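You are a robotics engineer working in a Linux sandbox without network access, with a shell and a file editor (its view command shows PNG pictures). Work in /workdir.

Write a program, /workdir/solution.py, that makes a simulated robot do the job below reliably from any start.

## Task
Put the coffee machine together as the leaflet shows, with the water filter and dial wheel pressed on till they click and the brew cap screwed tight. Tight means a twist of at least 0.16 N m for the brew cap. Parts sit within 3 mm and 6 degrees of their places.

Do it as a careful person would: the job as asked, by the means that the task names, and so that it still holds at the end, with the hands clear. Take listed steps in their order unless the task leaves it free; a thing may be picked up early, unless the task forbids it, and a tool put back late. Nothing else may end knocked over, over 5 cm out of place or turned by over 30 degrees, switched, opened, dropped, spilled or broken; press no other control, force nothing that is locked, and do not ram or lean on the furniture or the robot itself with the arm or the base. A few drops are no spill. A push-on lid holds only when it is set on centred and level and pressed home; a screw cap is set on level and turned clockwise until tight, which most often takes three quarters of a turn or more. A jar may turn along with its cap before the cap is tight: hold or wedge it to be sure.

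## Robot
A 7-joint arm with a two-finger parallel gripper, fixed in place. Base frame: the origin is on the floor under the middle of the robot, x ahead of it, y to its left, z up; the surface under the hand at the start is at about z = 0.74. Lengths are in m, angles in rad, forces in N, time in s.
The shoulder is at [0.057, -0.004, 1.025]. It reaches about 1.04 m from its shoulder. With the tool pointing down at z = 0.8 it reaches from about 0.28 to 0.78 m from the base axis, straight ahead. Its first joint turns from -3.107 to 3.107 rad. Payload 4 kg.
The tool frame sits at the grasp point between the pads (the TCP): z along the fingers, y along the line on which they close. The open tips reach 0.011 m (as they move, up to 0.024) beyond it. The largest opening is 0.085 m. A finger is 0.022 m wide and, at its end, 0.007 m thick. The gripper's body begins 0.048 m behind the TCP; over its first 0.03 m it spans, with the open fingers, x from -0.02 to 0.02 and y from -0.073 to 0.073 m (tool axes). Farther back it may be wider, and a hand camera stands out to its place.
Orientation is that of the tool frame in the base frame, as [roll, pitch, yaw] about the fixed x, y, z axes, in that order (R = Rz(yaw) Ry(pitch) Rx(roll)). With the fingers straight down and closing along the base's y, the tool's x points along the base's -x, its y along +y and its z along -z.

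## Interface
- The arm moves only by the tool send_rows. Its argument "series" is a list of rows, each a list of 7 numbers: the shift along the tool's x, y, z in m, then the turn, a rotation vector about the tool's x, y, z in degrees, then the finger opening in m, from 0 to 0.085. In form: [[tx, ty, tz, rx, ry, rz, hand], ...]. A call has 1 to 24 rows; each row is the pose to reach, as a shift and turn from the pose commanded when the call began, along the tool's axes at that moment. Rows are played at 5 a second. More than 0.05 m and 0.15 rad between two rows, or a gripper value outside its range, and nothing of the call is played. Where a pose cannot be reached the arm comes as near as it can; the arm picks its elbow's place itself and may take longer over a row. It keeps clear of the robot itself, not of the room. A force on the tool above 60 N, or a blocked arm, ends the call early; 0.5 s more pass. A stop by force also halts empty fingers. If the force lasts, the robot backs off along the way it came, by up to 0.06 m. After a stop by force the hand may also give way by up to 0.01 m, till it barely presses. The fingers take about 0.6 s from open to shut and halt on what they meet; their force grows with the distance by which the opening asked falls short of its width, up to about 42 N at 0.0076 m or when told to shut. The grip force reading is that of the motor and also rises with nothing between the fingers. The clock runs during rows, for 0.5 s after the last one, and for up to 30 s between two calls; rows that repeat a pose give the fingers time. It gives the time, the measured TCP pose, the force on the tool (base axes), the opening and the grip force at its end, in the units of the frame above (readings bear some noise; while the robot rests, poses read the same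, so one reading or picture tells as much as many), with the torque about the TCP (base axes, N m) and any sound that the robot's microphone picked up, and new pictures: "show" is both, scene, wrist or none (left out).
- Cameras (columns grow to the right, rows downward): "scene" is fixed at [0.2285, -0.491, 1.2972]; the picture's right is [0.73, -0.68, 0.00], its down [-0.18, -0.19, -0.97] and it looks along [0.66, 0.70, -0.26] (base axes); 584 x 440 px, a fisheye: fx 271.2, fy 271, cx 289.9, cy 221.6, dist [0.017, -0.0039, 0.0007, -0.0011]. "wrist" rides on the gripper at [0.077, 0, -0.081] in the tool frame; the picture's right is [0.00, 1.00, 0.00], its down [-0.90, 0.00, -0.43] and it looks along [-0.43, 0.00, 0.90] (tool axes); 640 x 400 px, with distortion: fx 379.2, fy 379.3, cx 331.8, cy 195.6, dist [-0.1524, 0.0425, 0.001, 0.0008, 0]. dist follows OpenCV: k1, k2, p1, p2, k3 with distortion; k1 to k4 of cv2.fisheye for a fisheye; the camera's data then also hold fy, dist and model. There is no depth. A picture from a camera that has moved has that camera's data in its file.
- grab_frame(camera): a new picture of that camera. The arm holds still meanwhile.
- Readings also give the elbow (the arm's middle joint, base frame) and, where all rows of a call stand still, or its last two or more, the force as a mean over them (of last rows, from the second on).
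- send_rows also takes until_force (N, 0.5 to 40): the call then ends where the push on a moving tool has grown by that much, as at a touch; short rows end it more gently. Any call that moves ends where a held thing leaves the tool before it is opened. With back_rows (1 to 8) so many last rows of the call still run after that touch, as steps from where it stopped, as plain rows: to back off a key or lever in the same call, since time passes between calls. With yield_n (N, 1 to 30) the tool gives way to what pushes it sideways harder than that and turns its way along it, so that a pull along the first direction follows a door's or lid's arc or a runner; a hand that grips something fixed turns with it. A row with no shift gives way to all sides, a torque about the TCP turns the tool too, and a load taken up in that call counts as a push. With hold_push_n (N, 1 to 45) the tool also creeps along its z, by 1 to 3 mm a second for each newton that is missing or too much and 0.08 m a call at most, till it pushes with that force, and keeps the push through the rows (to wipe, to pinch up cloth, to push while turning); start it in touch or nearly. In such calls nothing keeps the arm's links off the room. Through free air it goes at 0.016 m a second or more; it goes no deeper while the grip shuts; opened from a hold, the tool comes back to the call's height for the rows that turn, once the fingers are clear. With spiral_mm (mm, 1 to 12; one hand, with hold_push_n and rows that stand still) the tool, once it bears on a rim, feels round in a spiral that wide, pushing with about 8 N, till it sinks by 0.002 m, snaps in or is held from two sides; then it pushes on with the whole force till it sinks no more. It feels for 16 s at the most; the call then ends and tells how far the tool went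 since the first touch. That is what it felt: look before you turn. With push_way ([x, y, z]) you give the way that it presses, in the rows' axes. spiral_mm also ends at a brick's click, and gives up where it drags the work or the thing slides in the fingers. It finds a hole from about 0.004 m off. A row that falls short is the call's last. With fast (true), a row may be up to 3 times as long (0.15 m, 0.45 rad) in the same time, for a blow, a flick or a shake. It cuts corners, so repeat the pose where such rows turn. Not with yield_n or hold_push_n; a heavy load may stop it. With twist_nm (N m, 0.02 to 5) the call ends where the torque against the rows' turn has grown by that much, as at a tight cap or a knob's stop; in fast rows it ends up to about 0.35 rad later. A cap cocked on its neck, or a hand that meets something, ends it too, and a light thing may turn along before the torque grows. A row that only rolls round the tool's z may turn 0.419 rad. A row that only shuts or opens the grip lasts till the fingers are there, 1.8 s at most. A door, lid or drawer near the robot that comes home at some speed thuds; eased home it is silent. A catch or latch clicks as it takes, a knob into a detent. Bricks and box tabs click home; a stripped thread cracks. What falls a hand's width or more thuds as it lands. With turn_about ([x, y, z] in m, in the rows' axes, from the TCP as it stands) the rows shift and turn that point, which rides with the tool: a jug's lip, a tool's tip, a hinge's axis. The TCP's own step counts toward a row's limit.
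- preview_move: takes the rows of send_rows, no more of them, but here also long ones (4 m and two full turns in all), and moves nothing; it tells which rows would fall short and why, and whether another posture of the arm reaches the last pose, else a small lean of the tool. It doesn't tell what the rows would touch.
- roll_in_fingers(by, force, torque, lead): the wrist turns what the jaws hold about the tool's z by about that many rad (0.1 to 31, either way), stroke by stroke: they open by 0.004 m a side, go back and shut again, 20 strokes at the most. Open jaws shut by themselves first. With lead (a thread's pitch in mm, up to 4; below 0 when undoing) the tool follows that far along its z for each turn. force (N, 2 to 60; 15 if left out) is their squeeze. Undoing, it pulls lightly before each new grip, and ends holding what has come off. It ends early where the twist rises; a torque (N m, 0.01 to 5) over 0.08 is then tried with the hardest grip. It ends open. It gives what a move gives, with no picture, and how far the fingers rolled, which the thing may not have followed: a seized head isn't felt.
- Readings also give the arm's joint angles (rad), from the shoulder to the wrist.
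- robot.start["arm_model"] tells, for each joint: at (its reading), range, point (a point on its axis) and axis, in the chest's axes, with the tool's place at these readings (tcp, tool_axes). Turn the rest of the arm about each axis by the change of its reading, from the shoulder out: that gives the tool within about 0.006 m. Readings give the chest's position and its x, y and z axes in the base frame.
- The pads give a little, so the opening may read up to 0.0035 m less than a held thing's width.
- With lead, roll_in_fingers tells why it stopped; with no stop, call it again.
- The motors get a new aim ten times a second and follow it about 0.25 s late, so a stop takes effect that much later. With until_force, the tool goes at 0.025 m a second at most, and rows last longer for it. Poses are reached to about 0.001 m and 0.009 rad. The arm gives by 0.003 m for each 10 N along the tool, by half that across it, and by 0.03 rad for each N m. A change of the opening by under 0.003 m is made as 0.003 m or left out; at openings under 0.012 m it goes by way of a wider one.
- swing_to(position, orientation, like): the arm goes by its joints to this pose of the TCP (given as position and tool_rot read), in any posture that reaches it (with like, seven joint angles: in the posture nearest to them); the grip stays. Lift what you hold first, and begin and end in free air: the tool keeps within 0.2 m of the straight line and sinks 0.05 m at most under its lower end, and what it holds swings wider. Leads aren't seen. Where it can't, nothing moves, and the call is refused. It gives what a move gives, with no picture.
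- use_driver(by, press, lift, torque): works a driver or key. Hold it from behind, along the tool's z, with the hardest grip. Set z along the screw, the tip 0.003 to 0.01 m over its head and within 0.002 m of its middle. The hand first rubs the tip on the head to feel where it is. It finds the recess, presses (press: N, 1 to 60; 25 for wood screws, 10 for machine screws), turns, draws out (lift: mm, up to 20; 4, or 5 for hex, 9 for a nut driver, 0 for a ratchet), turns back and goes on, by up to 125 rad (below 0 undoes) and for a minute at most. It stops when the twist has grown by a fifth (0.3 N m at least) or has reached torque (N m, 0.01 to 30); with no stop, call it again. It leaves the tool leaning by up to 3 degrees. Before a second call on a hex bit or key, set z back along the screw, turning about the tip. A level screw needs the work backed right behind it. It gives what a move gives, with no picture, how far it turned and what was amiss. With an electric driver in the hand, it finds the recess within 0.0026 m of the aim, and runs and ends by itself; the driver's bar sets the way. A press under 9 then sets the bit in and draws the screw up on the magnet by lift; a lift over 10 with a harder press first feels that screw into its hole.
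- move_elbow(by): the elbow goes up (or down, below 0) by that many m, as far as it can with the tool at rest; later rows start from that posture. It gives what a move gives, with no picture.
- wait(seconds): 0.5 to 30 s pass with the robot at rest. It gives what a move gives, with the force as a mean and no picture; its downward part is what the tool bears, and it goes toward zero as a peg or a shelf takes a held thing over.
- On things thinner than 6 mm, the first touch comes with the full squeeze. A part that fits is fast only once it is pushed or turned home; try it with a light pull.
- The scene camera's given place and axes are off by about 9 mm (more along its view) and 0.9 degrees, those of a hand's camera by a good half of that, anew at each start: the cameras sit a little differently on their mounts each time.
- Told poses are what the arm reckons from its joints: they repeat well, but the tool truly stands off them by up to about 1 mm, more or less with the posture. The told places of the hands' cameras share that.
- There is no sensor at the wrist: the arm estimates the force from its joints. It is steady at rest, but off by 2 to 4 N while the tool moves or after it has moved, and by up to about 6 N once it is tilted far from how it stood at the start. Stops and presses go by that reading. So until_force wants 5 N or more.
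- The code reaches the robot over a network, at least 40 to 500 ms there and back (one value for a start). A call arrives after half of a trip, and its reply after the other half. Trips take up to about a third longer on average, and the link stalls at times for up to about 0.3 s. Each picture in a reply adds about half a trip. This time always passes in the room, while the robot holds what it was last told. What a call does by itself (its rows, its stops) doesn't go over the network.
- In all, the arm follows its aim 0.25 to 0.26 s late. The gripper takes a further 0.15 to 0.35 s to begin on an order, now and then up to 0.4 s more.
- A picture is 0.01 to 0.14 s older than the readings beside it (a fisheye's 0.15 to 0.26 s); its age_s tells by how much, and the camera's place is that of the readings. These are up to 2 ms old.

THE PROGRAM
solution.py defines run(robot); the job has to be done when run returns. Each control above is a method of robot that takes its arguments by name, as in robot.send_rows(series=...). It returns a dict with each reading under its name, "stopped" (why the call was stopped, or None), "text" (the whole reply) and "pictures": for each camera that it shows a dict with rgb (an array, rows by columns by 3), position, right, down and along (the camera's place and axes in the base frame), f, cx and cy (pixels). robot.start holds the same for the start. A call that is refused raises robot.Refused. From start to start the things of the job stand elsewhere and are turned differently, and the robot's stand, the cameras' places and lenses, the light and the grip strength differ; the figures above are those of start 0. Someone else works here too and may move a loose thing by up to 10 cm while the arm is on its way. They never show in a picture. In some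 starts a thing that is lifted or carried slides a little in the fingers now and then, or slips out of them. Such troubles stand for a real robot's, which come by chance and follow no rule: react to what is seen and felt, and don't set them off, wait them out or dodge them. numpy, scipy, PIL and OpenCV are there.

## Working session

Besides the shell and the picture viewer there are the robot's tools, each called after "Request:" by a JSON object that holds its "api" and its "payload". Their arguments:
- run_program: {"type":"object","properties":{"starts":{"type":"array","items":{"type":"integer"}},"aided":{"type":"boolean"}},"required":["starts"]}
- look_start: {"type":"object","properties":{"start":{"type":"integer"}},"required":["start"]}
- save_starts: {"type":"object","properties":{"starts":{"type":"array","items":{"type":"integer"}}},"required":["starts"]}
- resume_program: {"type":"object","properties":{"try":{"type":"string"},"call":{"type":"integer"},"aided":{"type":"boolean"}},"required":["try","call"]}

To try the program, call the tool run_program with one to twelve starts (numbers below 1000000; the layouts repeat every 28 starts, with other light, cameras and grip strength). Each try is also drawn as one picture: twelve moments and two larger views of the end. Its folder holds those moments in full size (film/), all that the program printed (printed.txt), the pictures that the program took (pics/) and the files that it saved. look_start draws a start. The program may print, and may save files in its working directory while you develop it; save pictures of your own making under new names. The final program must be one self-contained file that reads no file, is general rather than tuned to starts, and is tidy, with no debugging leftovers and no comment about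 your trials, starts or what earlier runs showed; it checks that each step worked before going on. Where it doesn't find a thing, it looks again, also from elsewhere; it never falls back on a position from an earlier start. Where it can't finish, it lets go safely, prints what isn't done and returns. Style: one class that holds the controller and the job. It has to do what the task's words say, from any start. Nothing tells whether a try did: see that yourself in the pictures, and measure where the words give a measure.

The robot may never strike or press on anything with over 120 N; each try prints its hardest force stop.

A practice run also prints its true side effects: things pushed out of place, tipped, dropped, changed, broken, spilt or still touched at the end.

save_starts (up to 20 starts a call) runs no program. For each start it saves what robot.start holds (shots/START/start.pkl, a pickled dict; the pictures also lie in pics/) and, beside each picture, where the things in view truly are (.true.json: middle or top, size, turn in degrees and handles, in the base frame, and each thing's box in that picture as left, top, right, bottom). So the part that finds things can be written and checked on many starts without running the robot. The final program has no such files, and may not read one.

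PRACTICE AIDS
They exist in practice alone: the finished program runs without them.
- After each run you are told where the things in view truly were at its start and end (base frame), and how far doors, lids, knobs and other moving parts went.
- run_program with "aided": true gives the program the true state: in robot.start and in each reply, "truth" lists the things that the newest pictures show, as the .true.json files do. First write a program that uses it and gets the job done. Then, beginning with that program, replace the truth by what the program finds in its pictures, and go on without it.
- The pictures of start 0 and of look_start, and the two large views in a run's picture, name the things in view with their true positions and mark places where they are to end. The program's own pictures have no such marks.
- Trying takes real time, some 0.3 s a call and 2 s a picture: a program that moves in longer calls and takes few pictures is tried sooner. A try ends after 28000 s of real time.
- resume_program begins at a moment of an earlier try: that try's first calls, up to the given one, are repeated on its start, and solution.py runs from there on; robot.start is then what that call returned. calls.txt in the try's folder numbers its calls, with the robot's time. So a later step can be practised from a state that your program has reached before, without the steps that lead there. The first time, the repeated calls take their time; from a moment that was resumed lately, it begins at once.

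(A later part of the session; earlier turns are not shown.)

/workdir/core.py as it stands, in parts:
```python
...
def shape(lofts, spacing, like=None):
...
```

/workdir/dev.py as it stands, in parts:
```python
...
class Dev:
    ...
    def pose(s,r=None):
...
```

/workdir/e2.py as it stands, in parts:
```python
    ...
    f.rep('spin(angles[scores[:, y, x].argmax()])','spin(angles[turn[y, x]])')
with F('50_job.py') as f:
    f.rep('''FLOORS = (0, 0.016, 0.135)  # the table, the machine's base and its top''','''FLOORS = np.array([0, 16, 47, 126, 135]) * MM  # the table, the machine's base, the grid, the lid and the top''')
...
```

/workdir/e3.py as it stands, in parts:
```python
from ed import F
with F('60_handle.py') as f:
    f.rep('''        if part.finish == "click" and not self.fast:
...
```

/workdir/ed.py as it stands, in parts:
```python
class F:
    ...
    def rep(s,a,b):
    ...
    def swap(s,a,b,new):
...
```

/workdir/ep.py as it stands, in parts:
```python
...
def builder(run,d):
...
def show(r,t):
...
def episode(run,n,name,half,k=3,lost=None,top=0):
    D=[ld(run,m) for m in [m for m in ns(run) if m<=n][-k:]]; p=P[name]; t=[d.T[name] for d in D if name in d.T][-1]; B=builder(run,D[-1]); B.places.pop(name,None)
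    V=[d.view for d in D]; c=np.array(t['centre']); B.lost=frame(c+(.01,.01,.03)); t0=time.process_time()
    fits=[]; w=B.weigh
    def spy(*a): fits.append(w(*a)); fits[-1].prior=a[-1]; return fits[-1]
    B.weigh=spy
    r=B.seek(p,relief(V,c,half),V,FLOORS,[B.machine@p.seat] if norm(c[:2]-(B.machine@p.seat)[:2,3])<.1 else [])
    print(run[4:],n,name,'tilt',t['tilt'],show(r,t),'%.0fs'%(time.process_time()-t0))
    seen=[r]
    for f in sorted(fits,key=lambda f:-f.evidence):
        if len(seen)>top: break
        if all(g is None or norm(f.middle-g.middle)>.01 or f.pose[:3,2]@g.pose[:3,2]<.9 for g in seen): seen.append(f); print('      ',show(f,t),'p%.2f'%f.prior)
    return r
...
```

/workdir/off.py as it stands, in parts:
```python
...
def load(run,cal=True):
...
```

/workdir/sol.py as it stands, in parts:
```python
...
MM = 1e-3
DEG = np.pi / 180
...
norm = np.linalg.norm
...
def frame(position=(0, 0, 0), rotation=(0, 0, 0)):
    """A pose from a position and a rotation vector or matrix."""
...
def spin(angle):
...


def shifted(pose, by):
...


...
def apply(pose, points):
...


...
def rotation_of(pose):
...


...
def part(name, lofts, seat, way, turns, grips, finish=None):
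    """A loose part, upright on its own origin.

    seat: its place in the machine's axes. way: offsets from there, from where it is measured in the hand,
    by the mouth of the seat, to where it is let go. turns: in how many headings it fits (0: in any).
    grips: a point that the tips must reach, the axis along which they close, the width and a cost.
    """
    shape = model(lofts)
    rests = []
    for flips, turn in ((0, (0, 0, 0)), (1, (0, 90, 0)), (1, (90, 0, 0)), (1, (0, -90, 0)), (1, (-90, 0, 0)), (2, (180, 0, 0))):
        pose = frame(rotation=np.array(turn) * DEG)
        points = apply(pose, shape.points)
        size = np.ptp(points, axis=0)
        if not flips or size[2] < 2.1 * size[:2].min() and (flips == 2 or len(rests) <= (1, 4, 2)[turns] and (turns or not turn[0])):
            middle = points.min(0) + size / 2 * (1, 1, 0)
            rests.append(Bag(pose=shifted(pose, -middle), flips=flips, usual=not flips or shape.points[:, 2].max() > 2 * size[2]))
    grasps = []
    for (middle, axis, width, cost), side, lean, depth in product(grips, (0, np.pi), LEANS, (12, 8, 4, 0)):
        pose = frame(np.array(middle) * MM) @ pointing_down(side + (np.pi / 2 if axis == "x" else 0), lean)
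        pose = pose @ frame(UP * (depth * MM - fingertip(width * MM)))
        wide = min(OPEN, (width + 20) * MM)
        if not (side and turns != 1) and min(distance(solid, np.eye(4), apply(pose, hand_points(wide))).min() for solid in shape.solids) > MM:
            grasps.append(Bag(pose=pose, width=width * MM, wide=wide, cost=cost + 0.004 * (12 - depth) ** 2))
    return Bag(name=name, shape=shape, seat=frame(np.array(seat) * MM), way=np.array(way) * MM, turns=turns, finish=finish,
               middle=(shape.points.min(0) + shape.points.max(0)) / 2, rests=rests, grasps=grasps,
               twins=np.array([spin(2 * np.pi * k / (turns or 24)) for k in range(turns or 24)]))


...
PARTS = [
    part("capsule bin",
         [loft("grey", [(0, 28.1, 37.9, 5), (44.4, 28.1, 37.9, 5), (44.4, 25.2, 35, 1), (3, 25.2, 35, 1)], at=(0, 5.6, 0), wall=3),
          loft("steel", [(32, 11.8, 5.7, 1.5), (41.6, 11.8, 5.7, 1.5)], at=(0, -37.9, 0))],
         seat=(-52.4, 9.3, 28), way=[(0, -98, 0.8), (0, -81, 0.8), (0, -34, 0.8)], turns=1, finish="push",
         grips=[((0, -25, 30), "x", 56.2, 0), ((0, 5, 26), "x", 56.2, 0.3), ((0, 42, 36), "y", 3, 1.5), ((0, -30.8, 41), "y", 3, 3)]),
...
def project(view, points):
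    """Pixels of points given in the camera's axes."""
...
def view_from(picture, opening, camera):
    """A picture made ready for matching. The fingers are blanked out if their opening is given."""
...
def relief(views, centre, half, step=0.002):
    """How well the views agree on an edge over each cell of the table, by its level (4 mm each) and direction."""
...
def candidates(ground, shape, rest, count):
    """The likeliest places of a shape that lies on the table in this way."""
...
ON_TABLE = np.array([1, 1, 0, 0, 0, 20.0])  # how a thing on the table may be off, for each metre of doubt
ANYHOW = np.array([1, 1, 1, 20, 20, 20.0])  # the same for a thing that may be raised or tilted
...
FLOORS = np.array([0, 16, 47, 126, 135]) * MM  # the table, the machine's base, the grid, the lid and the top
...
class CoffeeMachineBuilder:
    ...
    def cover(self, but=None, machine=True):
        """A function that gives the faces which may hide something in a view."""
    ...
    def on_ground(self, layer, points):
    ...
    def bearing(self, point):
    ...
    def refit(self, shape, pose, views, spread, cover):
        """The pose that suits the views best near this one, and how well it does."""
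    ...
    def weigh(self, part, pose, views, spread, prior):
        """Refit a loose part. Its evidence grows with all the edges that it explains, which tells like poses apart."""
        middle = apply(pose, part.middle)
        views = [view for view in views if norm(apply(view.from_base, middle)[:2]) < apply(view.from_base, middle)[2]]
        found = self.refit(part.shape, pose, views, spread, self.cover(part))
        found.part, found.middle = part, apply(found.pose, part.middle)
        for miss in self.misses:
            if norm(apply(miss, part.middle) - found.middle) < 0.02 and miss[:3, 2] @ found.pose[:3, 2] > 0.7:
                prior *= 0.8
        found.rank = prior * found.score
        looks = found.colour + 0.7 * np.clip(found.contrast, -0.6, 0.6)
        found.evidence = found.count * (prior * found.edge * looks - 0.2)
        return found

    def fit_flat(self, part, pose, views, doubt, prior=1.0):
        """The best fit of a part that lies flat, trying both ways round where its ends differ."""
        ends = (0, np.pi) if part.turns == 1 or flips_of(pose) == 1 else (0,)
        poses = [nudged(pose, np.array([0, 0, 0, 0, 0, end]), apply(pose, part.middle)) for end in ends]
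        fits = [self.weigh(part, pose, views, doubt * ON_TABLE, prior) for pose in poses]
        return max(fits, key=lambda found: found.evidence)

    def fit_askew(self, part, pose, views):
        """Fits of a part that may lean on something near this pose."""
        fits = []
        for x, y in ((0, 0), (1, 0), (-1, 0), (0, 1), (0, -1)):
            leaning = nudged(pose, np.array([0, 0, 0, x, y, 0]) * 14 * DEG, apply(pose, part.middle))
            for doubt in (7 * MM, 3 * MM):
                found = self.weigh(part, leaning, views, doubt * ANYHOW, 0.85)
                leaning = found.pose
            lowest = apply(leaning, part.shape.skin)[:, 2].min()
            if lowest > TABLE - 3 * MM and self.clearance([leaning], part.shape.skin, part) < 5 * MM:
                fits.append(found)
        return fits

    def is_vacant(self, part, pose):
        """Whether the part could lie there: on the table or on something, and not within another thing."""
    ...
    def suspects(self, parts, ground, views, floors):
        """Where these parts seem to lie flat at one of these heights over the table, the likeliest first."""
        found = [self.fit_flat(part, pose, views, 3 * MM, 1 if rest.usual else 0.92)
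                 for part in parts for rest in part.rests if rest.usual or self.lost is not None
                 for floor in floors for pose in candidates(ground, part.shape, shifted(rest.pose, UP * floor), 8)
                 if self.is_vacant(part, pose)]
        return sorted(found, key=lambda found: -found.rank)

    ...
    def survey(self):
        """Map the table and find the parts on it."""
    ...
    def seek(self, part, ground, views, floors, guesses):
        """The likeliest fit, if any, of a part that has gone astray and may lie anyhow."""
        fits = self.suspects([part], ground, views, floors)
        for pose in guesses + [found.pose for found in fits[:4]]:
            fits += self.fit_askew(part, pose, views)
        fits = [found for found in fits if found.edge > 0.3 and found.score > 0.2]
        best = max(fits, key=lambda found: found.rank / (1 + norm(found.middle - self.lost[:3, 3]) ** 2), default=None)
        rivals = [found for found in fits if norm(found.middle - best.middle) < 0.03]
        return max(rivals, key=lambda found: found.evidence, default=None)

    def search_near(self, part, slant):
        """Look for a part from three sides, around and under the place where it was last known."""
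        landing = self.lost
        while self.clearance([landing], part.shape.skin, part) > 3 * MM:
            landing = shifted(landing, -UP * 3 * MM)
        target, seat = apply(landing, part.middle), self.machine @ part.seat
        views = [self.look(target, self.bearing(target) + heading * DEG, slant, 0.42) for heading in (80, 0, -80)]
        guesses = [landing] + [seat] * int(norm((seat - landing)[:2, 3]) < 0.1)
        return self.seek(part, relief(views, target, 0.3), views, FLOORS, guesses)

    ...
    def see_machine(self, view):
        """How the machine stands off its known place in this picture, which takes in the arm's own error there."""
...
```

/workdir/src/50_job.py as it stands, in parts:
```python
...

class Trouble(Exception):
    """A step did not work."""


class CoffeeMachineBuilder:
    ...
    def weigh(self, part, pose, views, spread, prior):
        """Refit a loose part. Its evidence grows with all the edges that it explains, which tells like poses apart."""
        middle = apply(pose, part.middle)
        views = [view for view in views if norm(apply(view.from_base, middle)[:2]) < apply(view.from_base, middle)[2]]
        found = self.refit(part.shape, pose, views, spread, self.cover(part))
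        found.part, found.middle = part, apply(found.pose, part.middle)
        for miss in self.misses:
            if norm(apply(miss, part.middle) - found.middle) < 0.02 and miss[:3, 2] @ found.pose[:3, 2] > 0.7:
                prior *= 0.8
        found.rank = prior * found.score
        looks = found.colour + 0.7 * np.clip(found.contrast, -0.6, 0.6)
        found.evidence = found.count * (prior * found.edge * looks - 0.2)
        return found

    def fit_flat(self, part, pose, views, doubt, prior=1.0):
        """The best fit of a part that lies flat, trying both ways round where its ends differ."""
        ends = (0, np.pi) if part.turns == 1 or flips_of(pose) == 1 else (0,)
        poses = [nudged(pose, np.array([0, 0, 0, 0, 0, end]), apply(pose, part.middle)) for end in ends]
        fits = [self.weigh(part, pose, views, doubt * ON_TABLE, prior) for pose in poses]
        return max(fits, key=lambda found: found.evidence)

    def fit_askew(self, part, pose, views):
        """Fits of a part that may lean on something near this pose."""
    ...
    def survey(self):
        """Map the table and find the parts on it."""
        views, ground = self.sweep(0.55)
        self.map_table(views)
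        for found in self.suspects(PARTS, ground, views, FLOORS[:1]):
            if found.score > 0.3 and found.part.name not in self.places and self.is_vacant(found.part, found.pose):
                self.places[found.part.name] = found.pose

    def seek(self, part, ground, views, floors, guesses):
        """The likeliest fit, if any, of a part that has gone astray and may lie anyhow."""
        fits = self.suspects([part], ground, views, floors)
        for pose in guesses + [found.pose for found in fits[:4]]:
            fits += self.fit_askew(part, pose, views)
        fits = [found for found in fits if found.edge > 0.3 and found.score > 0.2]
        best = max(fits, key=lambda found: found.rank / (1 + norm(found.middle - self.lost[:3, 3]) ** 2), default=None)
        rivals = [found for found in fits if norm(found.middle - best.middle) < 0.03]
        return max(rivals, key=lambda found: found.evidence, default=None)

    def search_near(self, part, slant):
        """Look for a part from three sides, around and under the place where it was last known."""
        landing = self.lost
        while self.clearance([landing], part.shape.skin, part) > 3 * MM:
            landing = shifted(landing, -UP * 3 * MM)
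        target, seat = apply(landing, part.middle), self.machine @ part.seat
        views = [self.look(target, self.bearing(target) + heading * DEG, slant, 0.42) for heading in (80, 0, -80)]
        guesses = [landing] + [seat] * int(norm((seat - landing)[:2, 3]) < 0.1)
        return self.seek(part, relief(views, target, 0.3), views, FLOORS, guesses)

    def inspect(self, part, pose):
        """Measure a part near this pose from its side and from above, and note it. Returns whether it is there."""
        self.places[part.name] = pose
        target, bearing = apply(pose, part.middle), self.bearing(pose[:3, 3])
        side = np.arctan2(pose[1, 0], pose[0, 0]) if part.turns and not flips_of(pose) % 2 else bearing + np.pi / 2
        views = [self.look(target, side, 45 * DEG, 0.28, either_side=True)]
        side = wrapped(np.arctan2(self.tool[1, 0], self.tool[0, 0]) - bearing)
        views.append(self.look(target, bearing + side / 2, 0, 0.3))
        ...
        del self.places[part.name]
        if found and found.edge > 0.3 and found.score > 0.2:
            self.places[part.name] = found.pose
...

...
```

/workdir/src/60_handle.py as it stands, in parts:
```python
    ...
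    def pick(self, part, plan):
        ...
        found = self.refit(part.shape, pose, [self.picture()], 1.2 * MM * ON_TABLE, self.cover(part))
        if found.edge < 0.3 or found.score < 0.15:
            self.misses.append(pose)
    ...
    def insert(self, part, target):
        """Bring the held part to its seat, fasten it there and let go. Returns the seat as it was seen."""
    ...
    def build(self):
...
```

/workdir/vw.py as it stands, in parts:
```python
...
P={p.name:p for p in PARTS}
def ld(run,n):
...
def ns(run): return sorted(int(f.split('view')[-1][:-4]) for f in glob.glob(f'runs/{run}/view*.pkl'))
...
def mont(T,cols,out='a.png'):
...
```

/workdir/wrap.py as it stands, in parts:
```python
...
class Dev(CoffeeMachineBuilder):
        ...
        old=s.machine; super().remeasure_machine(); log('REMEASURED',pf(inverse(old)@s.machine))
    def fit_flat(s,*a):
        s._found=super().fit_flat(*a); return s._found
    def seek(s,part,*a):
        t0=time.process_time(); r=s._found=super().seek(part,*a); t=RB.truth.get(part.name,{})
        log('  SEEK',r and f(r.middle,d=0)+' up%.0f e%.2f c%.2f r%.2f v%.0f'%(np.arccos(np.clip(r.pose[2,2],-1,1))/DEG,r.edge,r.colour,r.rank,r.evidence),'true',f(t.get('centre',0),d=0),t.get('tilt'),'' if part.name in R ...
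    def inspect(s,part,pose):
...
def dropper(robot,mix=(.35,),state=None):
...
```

```bash
cd /workdir && cat > ab.py <<'E'
"""seat check on views where the part is absent"""
from ep import *
from collections import defaultdict
R=defaultdict(list)
for run in ('017_start14','017_start22','017_start23','017_start27','017_start31','016_start18','016_start21'):
    for n in ns(run):
        raw=pickle.load(open(f'runs/{run}/view{n}.pkl','rb'))
        if raw['who']!='check' and not (n<22 and raw['machine'] is not None and n>8): continue
        d=ld(run,n); B=builder(run,d); B.places={}
        if n<22:
            st=pickle.load(open(sorted(glob.glob(f'runs/{run}/state*.pkl'),key=lambda s:int(s.split('state')[-1][:-4]))[0],'rb'))
            B.machine=st['machine']; d.view=view_from(d.pic,d.width,st['camera']); todo=[(P[k],0) for k in ('drip cup','water tank','brew chamber','coffee spout')]
        else:
            k=len(B.seated); todo=[(PARTS[k],1)]+([(PARTS[k+1],0)] if k<10 else [])
        try: d.view.from_base=d.view.from_base@B.see_machine(d.view)
        except Trouble: continue
        for p,there in todo:
            if not there and n>=22: B.seated=B.seated+[PARTS[k]]
            seat=B.machine@p.seat; r=B.refit(p.shape,seat,[d.view],2.5*MM*ANYHOW,B.cover(p)); off=inverse(seat)@r.pose
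            near=norm(apply(off,p.middle)-p.middle)<2.6*MM and norm(rotation_of(off)[:3 if p.turns else 2])<4.5*DEG
            R[p.name,there].append((r.edge,r.colour,near))
for (name,there),v in sorted(R.items()):
    v=np.array(v); print('%-15s'%name,'there ' if there else 'absent',len(v),'edge %.2f..%.2f'%(v[:,0].min(),v[:,0].max()),'score %.2f..%.2f'%((v[:,0]*v[:,1]).min(),(v[:,0]*v[:,1]).max()),'near&edge>.3:',int((v[:,2]*(v[:,0]>.3)).sum()),'max edge near %.2f'%(v[:,0]*v[:,2]).max())
E
OMP_NUM_THREADS=1 timeout 560 python3 ab.py
```

```text
brew cap        absent 7 edge 0.15..0.20 score 0.00..0.02 near&edge>.3: 0 max edge near 0.00
brew cap        there  7 edge 0.64..0.77 score 0.07..0.11 near&edge>.3: 7 max edge near 0.77
brew chamber    absent 42 edge 0.00..0.56 score 0.00..0.01 near&edge>.3: 3 max edge near 0.48
brew chamber    there  7 edge 0.67..0.79 score 0.55..0.64 near&edge>.3: 7 max edge near 0.79
coffee capsule  absent 7 edge 0.33..0.48 score 0.00..0.01 near&edge>.3: 1 max edge near 0.33
coffee capsule  there  7 edge 0.52..0.65 score 0.27..0.38 near&edge>.3: 7 max edge near 0.65
coffee spout    absent 42 edge 0.05..0.34 score 0.00..0.23 near&edge>.3: 1 max edge near 0.32
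coffee spout    there  7 edge 0.66..0.72 score 0.51..0.68 near&edge>.3: 7 max edge near 0.72
dial wheel      absent 7 edge 0.06..0.13 score 0.01..0.01 near&edge>.3: 0 max edge near 0.00
dial wheel      there  7 edge 0.59..0.69 score 0.40..0.48 near&edge>.3: 7 max edge near 0.69
drip cup        absent 35 edge 0.00..0.69 score 0.00..0.62 near&edge>.3: 8 max edge near 0.69
drip cup        there  7 edge 0.48..0.64 score 0.37..0.63 near&edge>.3: 7 max edge near 0.64
drip grid       absent 7 edge 0.18..0.25 score 0.00..0.00 near&edge>.3: 0 max edge near 0.00
drip grid       there  7 edge 0.90..0.96 score 0.39..0.42 near&edge>.3: 6 max edge near 0.96
tank lid        absent 7 edge 0.27..0.33 score 0.02..0.05 near&edge>.3: 0 max edge near 0.00
tank lid        there  7 edge 0.65..0.81 score 0.63..0.80 near&edge>.3: 7 max edge near 0.81
water filter    absent 7 edge 0.15..0.24 score 0.01..0.04 near&edge>.3: 0 max edge near 0.00
water filter    there  7 edge 0.39..0.60 score 0.24..0.50 near&edge>.3: 7 max edge near 0.60
water tank      absent 42 edge 0.00..0.43 score 0.00..0.09 near&edge>.3: 4 max edge near 0.36
water tank      there  7 edge 0.60..0.78 score 0.30..0.63 near&edge>.3: 6 max edge near 0.78
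```

```bash
cd /workdir && cat > e4.py <<'E'
from ed import F
with F('20_parts.py') as f:
    f.rep('''            rests.append(Bag(pose=shifted(pose, -middle), flips=flips, usual=not flips or shape.points[:, 2].max() > 2 * size[2]))
''','''            usual = not flips or shape.points[:, 2].max() > 2 * size[2]
            steady = flips == 1 or np.ptp(points[points[:, 2] < middle[2] + 0.1 * MM, 0]) > size[0] / 2
            rests.append(Bag(pose=shifted(pose, -middle), flips=flips, prior=1 if usual else 0.92 if steady else 0.82))
''')
with F('50_job.py') as f:
    f.rep('''        found.part, found.middle = part, apply(found.pose, part.middle)
''','''        found.part, found.middle, found.prior = part, apply(found.pose, part.middle), prior
''')
    f.rep('looks - 0.2)','looks - 0.35)')
    f.rep('''        fits = [self.weigh(part, pose, views, doubt * ON_TABLE, prior) for pose in poses]
''','''        fits = [self.weigh(part, pose, views, doubt * ON_TABLE, prior * share) for pose, share in zip(poses, (1, 0.92))]
''')
    f.rep('def fit_askew(self, part, pose, views):','def fit_askew(self, part, pose, views, prior):')
    f.rep('doubt * ANYHOW, 0.85)','doubt * ANYHOW, 0.88 * prior)')
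    f.rep('''3 * MM, 1 if rest.usual else 0.92)''','''3 * MM, rest.prior * (0.92 if floor else 1))''')
    f.rep('if rest.usual or self.lost is not None','if rest.prior == 1 or self.lost is not None')
    f.rep('''        for pose in guesses + [found.pose for found in fits[:4]]:
            fits += self.fit_askew(part, pose, views)
''','''        for pose, prior in [(pose, 1) for pose in guesses] + [(found.pose, found.prior) for found in fits[:4]]:
            fits += self.fit_askew(part, pose, views, prior)
        seat = self.machine @ part.seat
        if any(norm((seat - pose)[:2, 3]) < 0.1 for pose in guesses):
            fits += [self.weigh(part, seat, views, MM * ANYHOW, 1), *self.fit_askew(part, seat, views, 1)]
''')
    f.rep('''found.rank / (1 + norm(found.middle - self.lost[:3, 3]) ** 2), default=None)''','''found.rank / (1 + norm(found.middle[:2] - self.lost[:2, 3])), default=None)''')
    f.rep('''        target, seat = apply(landing, part.middle), self.machine @ part.seat
''','''        target = apply(landing, part.middle)
''')
    f.rep('''        guesses = [landing] + [seat] * int(norm((seat - landing)[:2, 3]) < 0.1)
        return self.seek(part, relief(views, target, 0.3), views, FLOORS, guesses)''','''        return self.seek(part, relief(views, target, 0.3), views, FLOORS, [landing])''')
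with F('ep.py') as f:
    f.rep("[B.machine@p.seat] if norm(c[:2]-(B.machine@p.seat)[:2,3])<.1 else []","[frame(c-p.middle+(.003,.003,0))]")
    f.rep("; fits[-1].prior=a[-1]","")
E
python3 e4.py && python3 build.py && OMP_NUM_THREADS=1 timeout 560 python3 ep.py; python3 -c "
from sol import *
for p in PARTS: print(p.name,[(r.flips,r.prior) for r in p.rests])"
```

```text
start35 112 drip cup tilt 0 err[-1 -1  0] up0 e0.68 c0.92 k0.00 n1209 r0.63 v337 9s
       err[  1   0 -13] up173 e0.73 c0.98 k0.00 n632 r0.57 v142 p0.81
       err[-1 -1  0] up180 e0.67 c0.92 k0.00 n617 r0.56 v132 p0.92
start35 125 drip cup tilt 0 err[ 0 -1  0] up0 e0.77 c0.99 k0.00 n1190 r0.76 v488 9s
       err[ 0 -1  0] up180 e0.83 c0.99 k0.00 n539 r0.75 v218 p0.92
       err[14 -6  0] up180 e0.42 c0.83 k0.00 n540 r0.32 v-14 p0.92
start35 160 drip cup tilt 0 err[-1  0  0] up0 e0.75 c0.98 k0.00 n1189 r0.74 v463 8s
       err[-1  0  0] up180 e0.80 c0.99 k0.00 n539 r0.73 v205 p0.92
       err[16 -5  0] up180 e0.41 c0.79 k0.00 n540 r0.30 v-28 p0.92
start35 216 drip cup tilt 180 err[ 0 -1  0] up180 e0.89 c0.98 k0.00 n342 r0.80 v154 6s
       err[ 0 -1  0] up0 e0.53 c0.99 k0.00 n783 r0.52 v135 p1.00
       err[-4 -4 -6] up107 e0.50 c0.96 k0.00 n542 r0.39 v20 p0.81
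start35 189 drip cup tilt 90 err[ 0 -1  0] up90 e0.75 c0.98 k0.00 n515 r0.68 v169 6s
       err[ 0 -1  0] up90 e0.85 c0.96 k0.00 n325 r0.69 v112 p0.85
       err[12 -1 -8] up179 e0.52 c0.94 k0.00 n343 r0.40 v16 p0.81
start35 280 drip cup tilt 90 err[-1 -1  0] up90 e0.74 c0.92 k0.00 n515 r0.63 v142 6s
       err[-1 -1  0] up90 e0.90 c0.90 k0.00 n325 r0.69 v109 p0.85
       err[ 11   3 -18] up180 e0.37 c0.79 k0.00 n343 r0.23 v-40 p0.81
start35 302 drip cup tilt 90 err[-1 -1  0] up90 e0.74 c0.92 k0.00 n512 r0.63 v141 6s
       err[-1 -1  0] up90 e0.90 c0.90 k0.00 n325 r0.69 v109 p0.85
       err[-32   6   0] up90 e0.42 c0.64 k0.00 n418 r0.23 v-51 p0.85
start27 481 coffee capsule tilt 0 err[ 0 -1  0] up0 e0.76 c0.99 k0.00 n338 r0.75 v135 4s
       err[ 0 -1  0] up180 e0.80 c0.98 k0.00 n413 r0.64 v120 p0.82
       err[ -2   0 -10] up175 e0.82 c0.92 k0.00 n412 r0.54 v79 p0.72
start27 492 coffee capsule tilt 0 err[ 0 -1  0] up0 e0.73 c0.99 k0.00 n292 r0.73 v110 5s
       err[ 0 -1 -5] up175 e0.68 c0.98 k0.00 n425 r0.48 v55 p0.72
       err[ 0 -1  1] up90 e0.44 c0.87 k0.00 n358 r0.36 v3 p0.92
start27 285 water filter tilt 90 err[ 0 -1  0] up90 e0.74 c0.97 k0.00 n664 r0.72 v246 6s
       err[155 256  78] up0 e0.16 c0.09 k0.00 n384 r0.01 v-130 p0.92
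       err[ 5 12 29] up19 e0.31 c0.57 k0.00 n720 r0.15 v-141 p0.88
start31 133 drip grid tilt 0 err[0 0 0] up0 e0.86 c1.00 k0.00 n2478 r0.86 v1263 6s
       err[0 0 6] up174 e0.57 c0.24 k0.06 n1003 r0.11 v-223 p0.81
       err[166  -9 135] up180 e0.25 c0.02 k0.04 n727 r0.00 v-247 p0.85
start30 223 dial wheel tilt 0 err[ 1 -1  6] up4 e0.83 c0.89 k0.00 n394 r0.65 v118 5s
       err[  3 108  22] up90 e0.59 c1.00 k0.00 n341 r0.50 v50 p0.85
       err[-12 108  22] up90 e0.56 c0.99 k0.00 n322 r0.47 v37 p0.85
start27 62 capsule bin tilt 0 err[-1 -2  0] up0 e0.54 c1.00 k0.00 n1294 r0.54 v242 10s
       err[ -6 -16  -2] up10 e0.50 c1.00 k0.00 n1229 r0.44 v108 p0.88
       err[ -2 -11  -7] up169 e0.56 c0.96 k0.00 n672 r0.43 v55 p0.81
capsule bin [(0, 1), (1, 0.92), (1, 0.92), (1, 0.92), (1, 0.92), (2, 0.92)]
drip cup [(0, 1), (1, 0.92), (1, 0.92), (2, 0.92)]
drip grid [(0, 1), (2, 0.92)]
dial wheel [(0, 1), (1, 0.92), (2, 0.92)]
water tank [(0, 1), (1, 0.92), (1, 0.92), (2, 0.92)]
water filter [(0, 1), (1, 1)]
tank lid [(0, 1), (2, 0.82)]
brew chamber [(0, 1), (1, 0.92), (2, 0.92)]
coffee capsule [(0, 1), (1, 0.92), (2, 0.82)]
brew cap [(0, 1), (1, 0.92), (2, 0.82)]
coffee spout [(0, 1), (1, 0.92), (1, 0.92), (2, 0.92)]
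```

```bash
cd /workdir && cat > mem.py <<'E'
import resource,time
def m(t): print(t,resource.getrusage(0).ru_maxrss//1024,'MB',round(time.process_time(),1),'s')
from ep import *
for run in sys.argv[1:]:
    n0=min(int(s.split('state')[-1][:-4]) for s in glob.glob(f'runs/{run}/state*.pkl')); N=[n for n in ns(run) if n<=n0][-8:]
    D=[ld(run,n) for n in N]; B=builder(run,D[-1]); B.places={}; V=[d.view for d in D]; T={k:v for d in D for k,v in d.T.items()}
    B.sweep=lambda r:(V,relief(V,B.arm.shoulder+apply(spin(B.bearing(B.machine[:3,3])),np.array([.4,0,0])),.72))
    B.survey(); m(run+' '+str(len(B.places))+' worst %.1f'%max(1e3*norm(apply(B.places[k],P[k].middle)-T[k]['centre']) for k in B.places)); del D,V,B
E
OMP_NUM_THREADS=1 python3 mem.py 017_start14 017_start22 017_start23 017_start24 017_start27 017_start30 017_start31 017_start35 016_start1 016_start5 016_start9 016_start18 016_start21 016_start26
```

```text
017_start14 11 worst 1.8 306 MB 10.0 s
017_start22 11 worst 2.6 307 MB 19.6 s
017_start23 11 worst 3.0 307 MB 28.8 s
017_start24 11 worst 2.7 307 MB 38.0 s
017_start27 11 worst 2.6 307 MB 46.6 s
017_start30 10 worst 2.7 307 MB 55.8 s
017_start31 11 worst 1.9 307 MB 65.1 s
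017_start35 11 worst 2.2 307 MB 73.6 s
016_start1 11 worst 2.0 307 MB 82.3 s
016_start5 11 worst 1.3 307 MB 90.9 s
016_start9 11 worst 1.3 307 MB 99.9 s
016_start18 11 worst 3.7 307 MB 108.4 s
016_start21 11 worst 2.7 308 MB 117.9 s
016_start26 11 worst 1.5 308 MB 126.8 s
```

```bash
cd /workdir && grep survey runs/017_start30/log.txt | head -1; cat > m2.py <<'E'
from ep import *
run='017_start30'
n0=min(int(s.split('state')[-1][:-4]) for s in glob.glob(f'runs/{run}/state*.pkl')); N=[n for n in ns(run) if n<=n0][-8:]
D=[ld(run,n) for n in N]; B=builder(run,D[-1]); B.places={}; V=[d.view for d in D]; T={k:v for d in D for k,v in d.T.items()}
G=relief(V,B.arm.shoulder+apply(spin(B.bearing(B.machine[:3,3])),np.array([.4,0,0])),.72); B.sweep=lambda r:(V,G)
B.survey()
for p in PARTS:
    if p.name not in B.places:
        t=T[p.name]; print(p.name,t['centre'],B.on_ground(B.ground.inside,np.array([t['centre']])))
        for r in p.rests[:1]:
            for c in candidates(G,p.shape,r.pose,8):
                f=B.fit_flat(p,c,V,3*MM); print(B.is_vacant(p,c),B.is_vacant(p,f.pose),show(f,t))
E
OMP_NUM_THREADS=1 python3 m2.py
```

```text
  39    83 survey () {} missing ['water tank']
water tank [0.599, -0.312, 0.797] [0.32906246]
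True True err[ 1 -3  0] up0 e0.30 c0.98 k0.00 n1366 r0.30 v-72
True True err[145 412   0] up0 e0.27 c0.18 k0.00 n1086 r0.05 v-326
False False err[-338  655    0] up0 e0.21 c0.68 k0.00 n661 r0.14 v-137
False False err[187 568   0] up0 e0.28 c0.24 k0.00 n760 r0.07 v-214
True True err[140 438   0] up0 e0.25 c0.22 k0.00 n1137 r0.05 v-336
True True err[106 615   0] up0 e0.22 c0.16 k0.00 n952 r0.03 v-300
True True err[-12   9   0] up0 e0.19 c0.66 k0.00 n1387 r0.13 v-306
False False err[201 489   0] up0 e0.25 c0.29 k0.00 n705 r0.07 v-196
```

```bash
cd /workdir && grep -h "located" runs/01[567]*/log.txt | awk '{n=$4" "$5; e=$(NF-1); c=$NF; sub("e","",e); sub("c","",c); a[n]=a[n]" "e} END{for(k in a) print k":"a[k]}' | while read l; do echo "${l%%:*}: $(echo ${l#*:} | tr ' ' '\n' | sort -n | head -7 | tr '\n' ' ')"; done; cat > m3.py <<'E'
from ep import *
run='017_start30'
n0=min(int(s.split('state')[-1][:-4]) for s in glob.glob(f'runs/{run}/state*.pkl')); N=[n for n in ns(run) if n<=n0][-8:]
T=[]
for n in N:
    d=ld(run,n)
    if 'water tank' in d.T:
        t=d.T['water tank']; c=project(d.view,apply(d.view.from_base,np.array(t['centre']))).astype(int)
        im=np.pad(d.pic['rgb'][...,::-1],((100,100),(100,100),(0,0)))[c[1]+100-80:c[1]+100+80,c[0]+100-80:c[0]+100+80]; T.append(cv2.resize(im,(400,400),interpolation=cv2.INTER_CUBIC)); print(n,d.view.faint)
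mont(T,len(T))
E
python3 m3.py
```

```text
tank lid: 0.64 0.65 0.69 0.69 0.69 0.70 0.71 
drip cup: 0.53 0.57 0.68 0.72 0.72 0.73 0.74 
capsule bin: 0.35 0.35 0.36 0.37 0.38 0.38 0.39 
brew chamber: 0.61 0.64 0.68 0.69 0.72 0.72 0.73 
drip grid: 0.84 0.87 0.87 0.87 0.88 0.88 0.88 
coffee spout: 0.49 0.65 0.66 0.70 0.72 0.73 0.75 
brew cap: 0.56 0.60 0.61 0.64 0.65 0.65 0.67 
water tank: 0.43 0.50 0.51 0.52 0.52 0.52 0.58 
water filter: 0.15 0.18 0.18 0.19 0.19 0.20 0.20 
dial wheel: 0.00 0.00 0.41 0.42 0.43 0.44 0.45 
coffee capsule: 0.48 0.69 0.72 0.73 0.74 0.74 0.74 
25 0.04611504286527634Traceback (most recent call last):
  File "/workdir/m3.py", line 9, in <module>
    im=np.pad(d.pic['rgb'][...,::-1],((100,100),(100,100),(0,0)))[c[1]+100-80:c[1]+100+80,c[0]+100-80:c[0]+100+80]; T.append(cv2.resize(im,(400,400),interpolation=cv2.INTER_CUBIC)); print(n,d.view.faint)
                                                                                                                             ~~~~~~~~~~^^^^^^^^^^^^^^^^^^^^^^^^^^^^^^^^^^^^^^^^^^^^
cv2.error: OpenCV(4.12.0) /io/opencv/modules/imgproc/src/resize.cpp:4208: error: (-215:Assertion failed) !ssize.empty() in function 'resize'
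```

View /workdir/a.png

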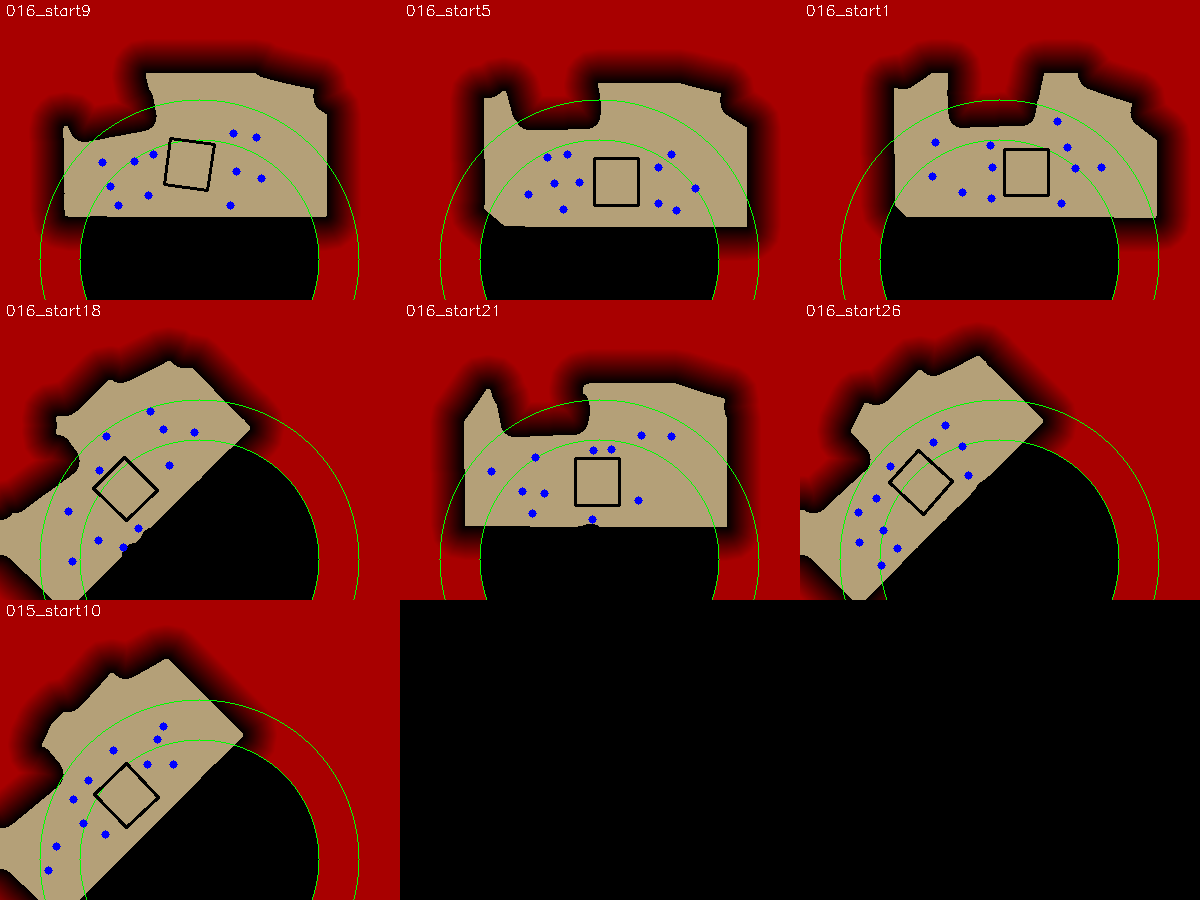

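```bash
cd /workdir && cat > e5.py <<'E'
from ed import F
with F('50_job.py') as f:
    f.rep('''class Trouble(Exception):''','''def is_seen(found):
    return found.edge > 0.25 and found.score > 0.18


def best_borne_out(fits):
    """Of like poses, the one that explains the most edges: one that only lacks some of them fits well, too."""
    merits = [found.prior * found.edge * (found.colour + 0.7 * np.clip(found.contrast, -0.6, 0.6)) for found in fits]
    return fits[np.argmax([found.count * (merit - 0.45 * max(merits)) for found, merit in zip(fits, merits)])]


class Trouble(Exception):''')
    f.swap('''        """Refit a loose part. Its evidence''','''        middle = apply(pose, part.middle)''','''        """Refit a loose part, and rank the fit by how likely such a pose is."""
''')
    f.swap('''        found.part, found.middle, found.prior''','''    def fit_flat(''','''        found.part, found.middle = part, apply(found.pose, part.middle)
        found.prior = prior * 0.8 ** sum(norm(apply(miss, part.middle) - found.middle) < 0.02
                                         and miss[:3, 2] @ found.pose[:3, 2] > 0.7 for miss in self.misses)
        found.rank = found.prior * found.score
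        return found

''')
    f.rep('''        return max(fits, key=lambda found: found.evidence)

''','''        return best_borne_out(fits)

''')
    f.rep('if found.score > 0.3 and found.part.name','if is_seen(found) and found.part.name')
    f.swap('''        fits = [found for found in fits if found.edge > 0.3''','''    def search_near(''','''        fits = [found for found in fits if is_seen(found)]
        if not fits:
            return None
        best = max(fits, key=lambda found: found.rank / (1 + norm(found.middle[:2] - self.lost[:2, 3])))
        return best_borne_out([found for found in fits if norm(found.middle - best.middle) < 0.03])

''')
    f.rep('if found and found.edge > 0.3 and found.score > 0.2:','if found and is_seen(found):')
with F('60_handle.py') as f:
    f.rep('if found.edge < 0.3 or found.score < 0.15:','if found.edge < 0.25 or found.score < 0.1:')
with F('ep.py') as f:
    f.rep("r.rank,r.evidence)","r.rank,0)"); f.rep("-f.evidence","-f.rank")
with F('wrap.py') as f:
    f.rep(" v%.0f'%(np.arccos(np.clip(r.pose[2,2],-1,1))/DEG,r.edge,r.colour,r.rank,r.evidence)","'%(np.arccos(np.clip(r.pose[2,2],-1,1))/DEG,r.edge,r.colour,r.rank)")
E
python3 e5.py && python3 build.py && sed -i 's/top=2)/top=0)/' ep.py && OMP_NUM_THREADS=1 timeout 560 python3 ep.py && OMP_NUM_THREADS=1 python3 mem.py 017_start30 017_start14; cat solution.py; cat > solution.py <<'E'
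import sys; sys.path.insert(0,'/workdir')
import wrap
def run(robot):
    wrap.dropper(robot).build()
E
```

```text
start35 112 drip cup tilt 0 err[-1 -1  0] up0 e0.68 c0.92 k0.00 n1209 r0.63 v0 8s
start35 125 drip cup tilt 0 err[ 0 -1  0] up0 e0.77 c0.99 k0.00 n1190 r0.76 v0 8s
start35 160 drip cup tilt 0 err[-1  0  0] up0 e0.75 c0.98 k0.00 n1189 r0.74 v0 8s
start35 216 drip cup tilt 180 err[ 0 -1  0] up180 e0.89 c0.98 k0.00 n342 r0.80 v0 6s
start35 189 drip cup tilt 90 err[ 0 -1  0] up90 e0.75 c0.98 k0.00 n515 r0.68 v0 6s
start35 280 drip cup tilt 90 err[-1 -1  0] up90 e0.74 c0.92 k0.00 n515 r0.63 v0 6s
start35 302 drip cup tilt 90 err[-1 -1  0] up90 e0.74 c0.92 k0.00 n512 r0.63 v0 6s
start27 481 coffee capsule tilt 0 err[ 0 -1  0] up0 e0.76 c0.99 k0.00 n338 r0.75 v0 4s
start27 492 coffee capsule tilt 0 err[ 0 -1  0] up0 e0.73 c0.99 k0.00 n292 r0.73 v0 4s
start27 285 water filter tilt 90 err[ 0 -1  0] up90 e0.74 c0.97 k0.00 n664 r0.72 v0 6s
start31 133 drip grid tilt 0 err[0 0 0] up0 e0.86 c1.00 k0.00 n2478 r0.86 v0 6s
start30 223 dial wheel tilt 0 err[ 1 -1  6] up4 e0.83 c0.89 k0.00 n394 r0.65 v0 5s
start27 62 capsule bin tilt 0 err[-1 -2  0] up0 e0.54 c1.00 k0.00 n1294 r0.54 v0 10s
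017_start30 11 worst 2.8 307 MB 10.8 s
017_start14 11 worst 1.8 308 MB 19.6 s
import sys; sys.path.insert(0,'/workdir')
def run(robot):
    import wrap
    B=wrap.begin(robot); B.build(); B.save('end')
```

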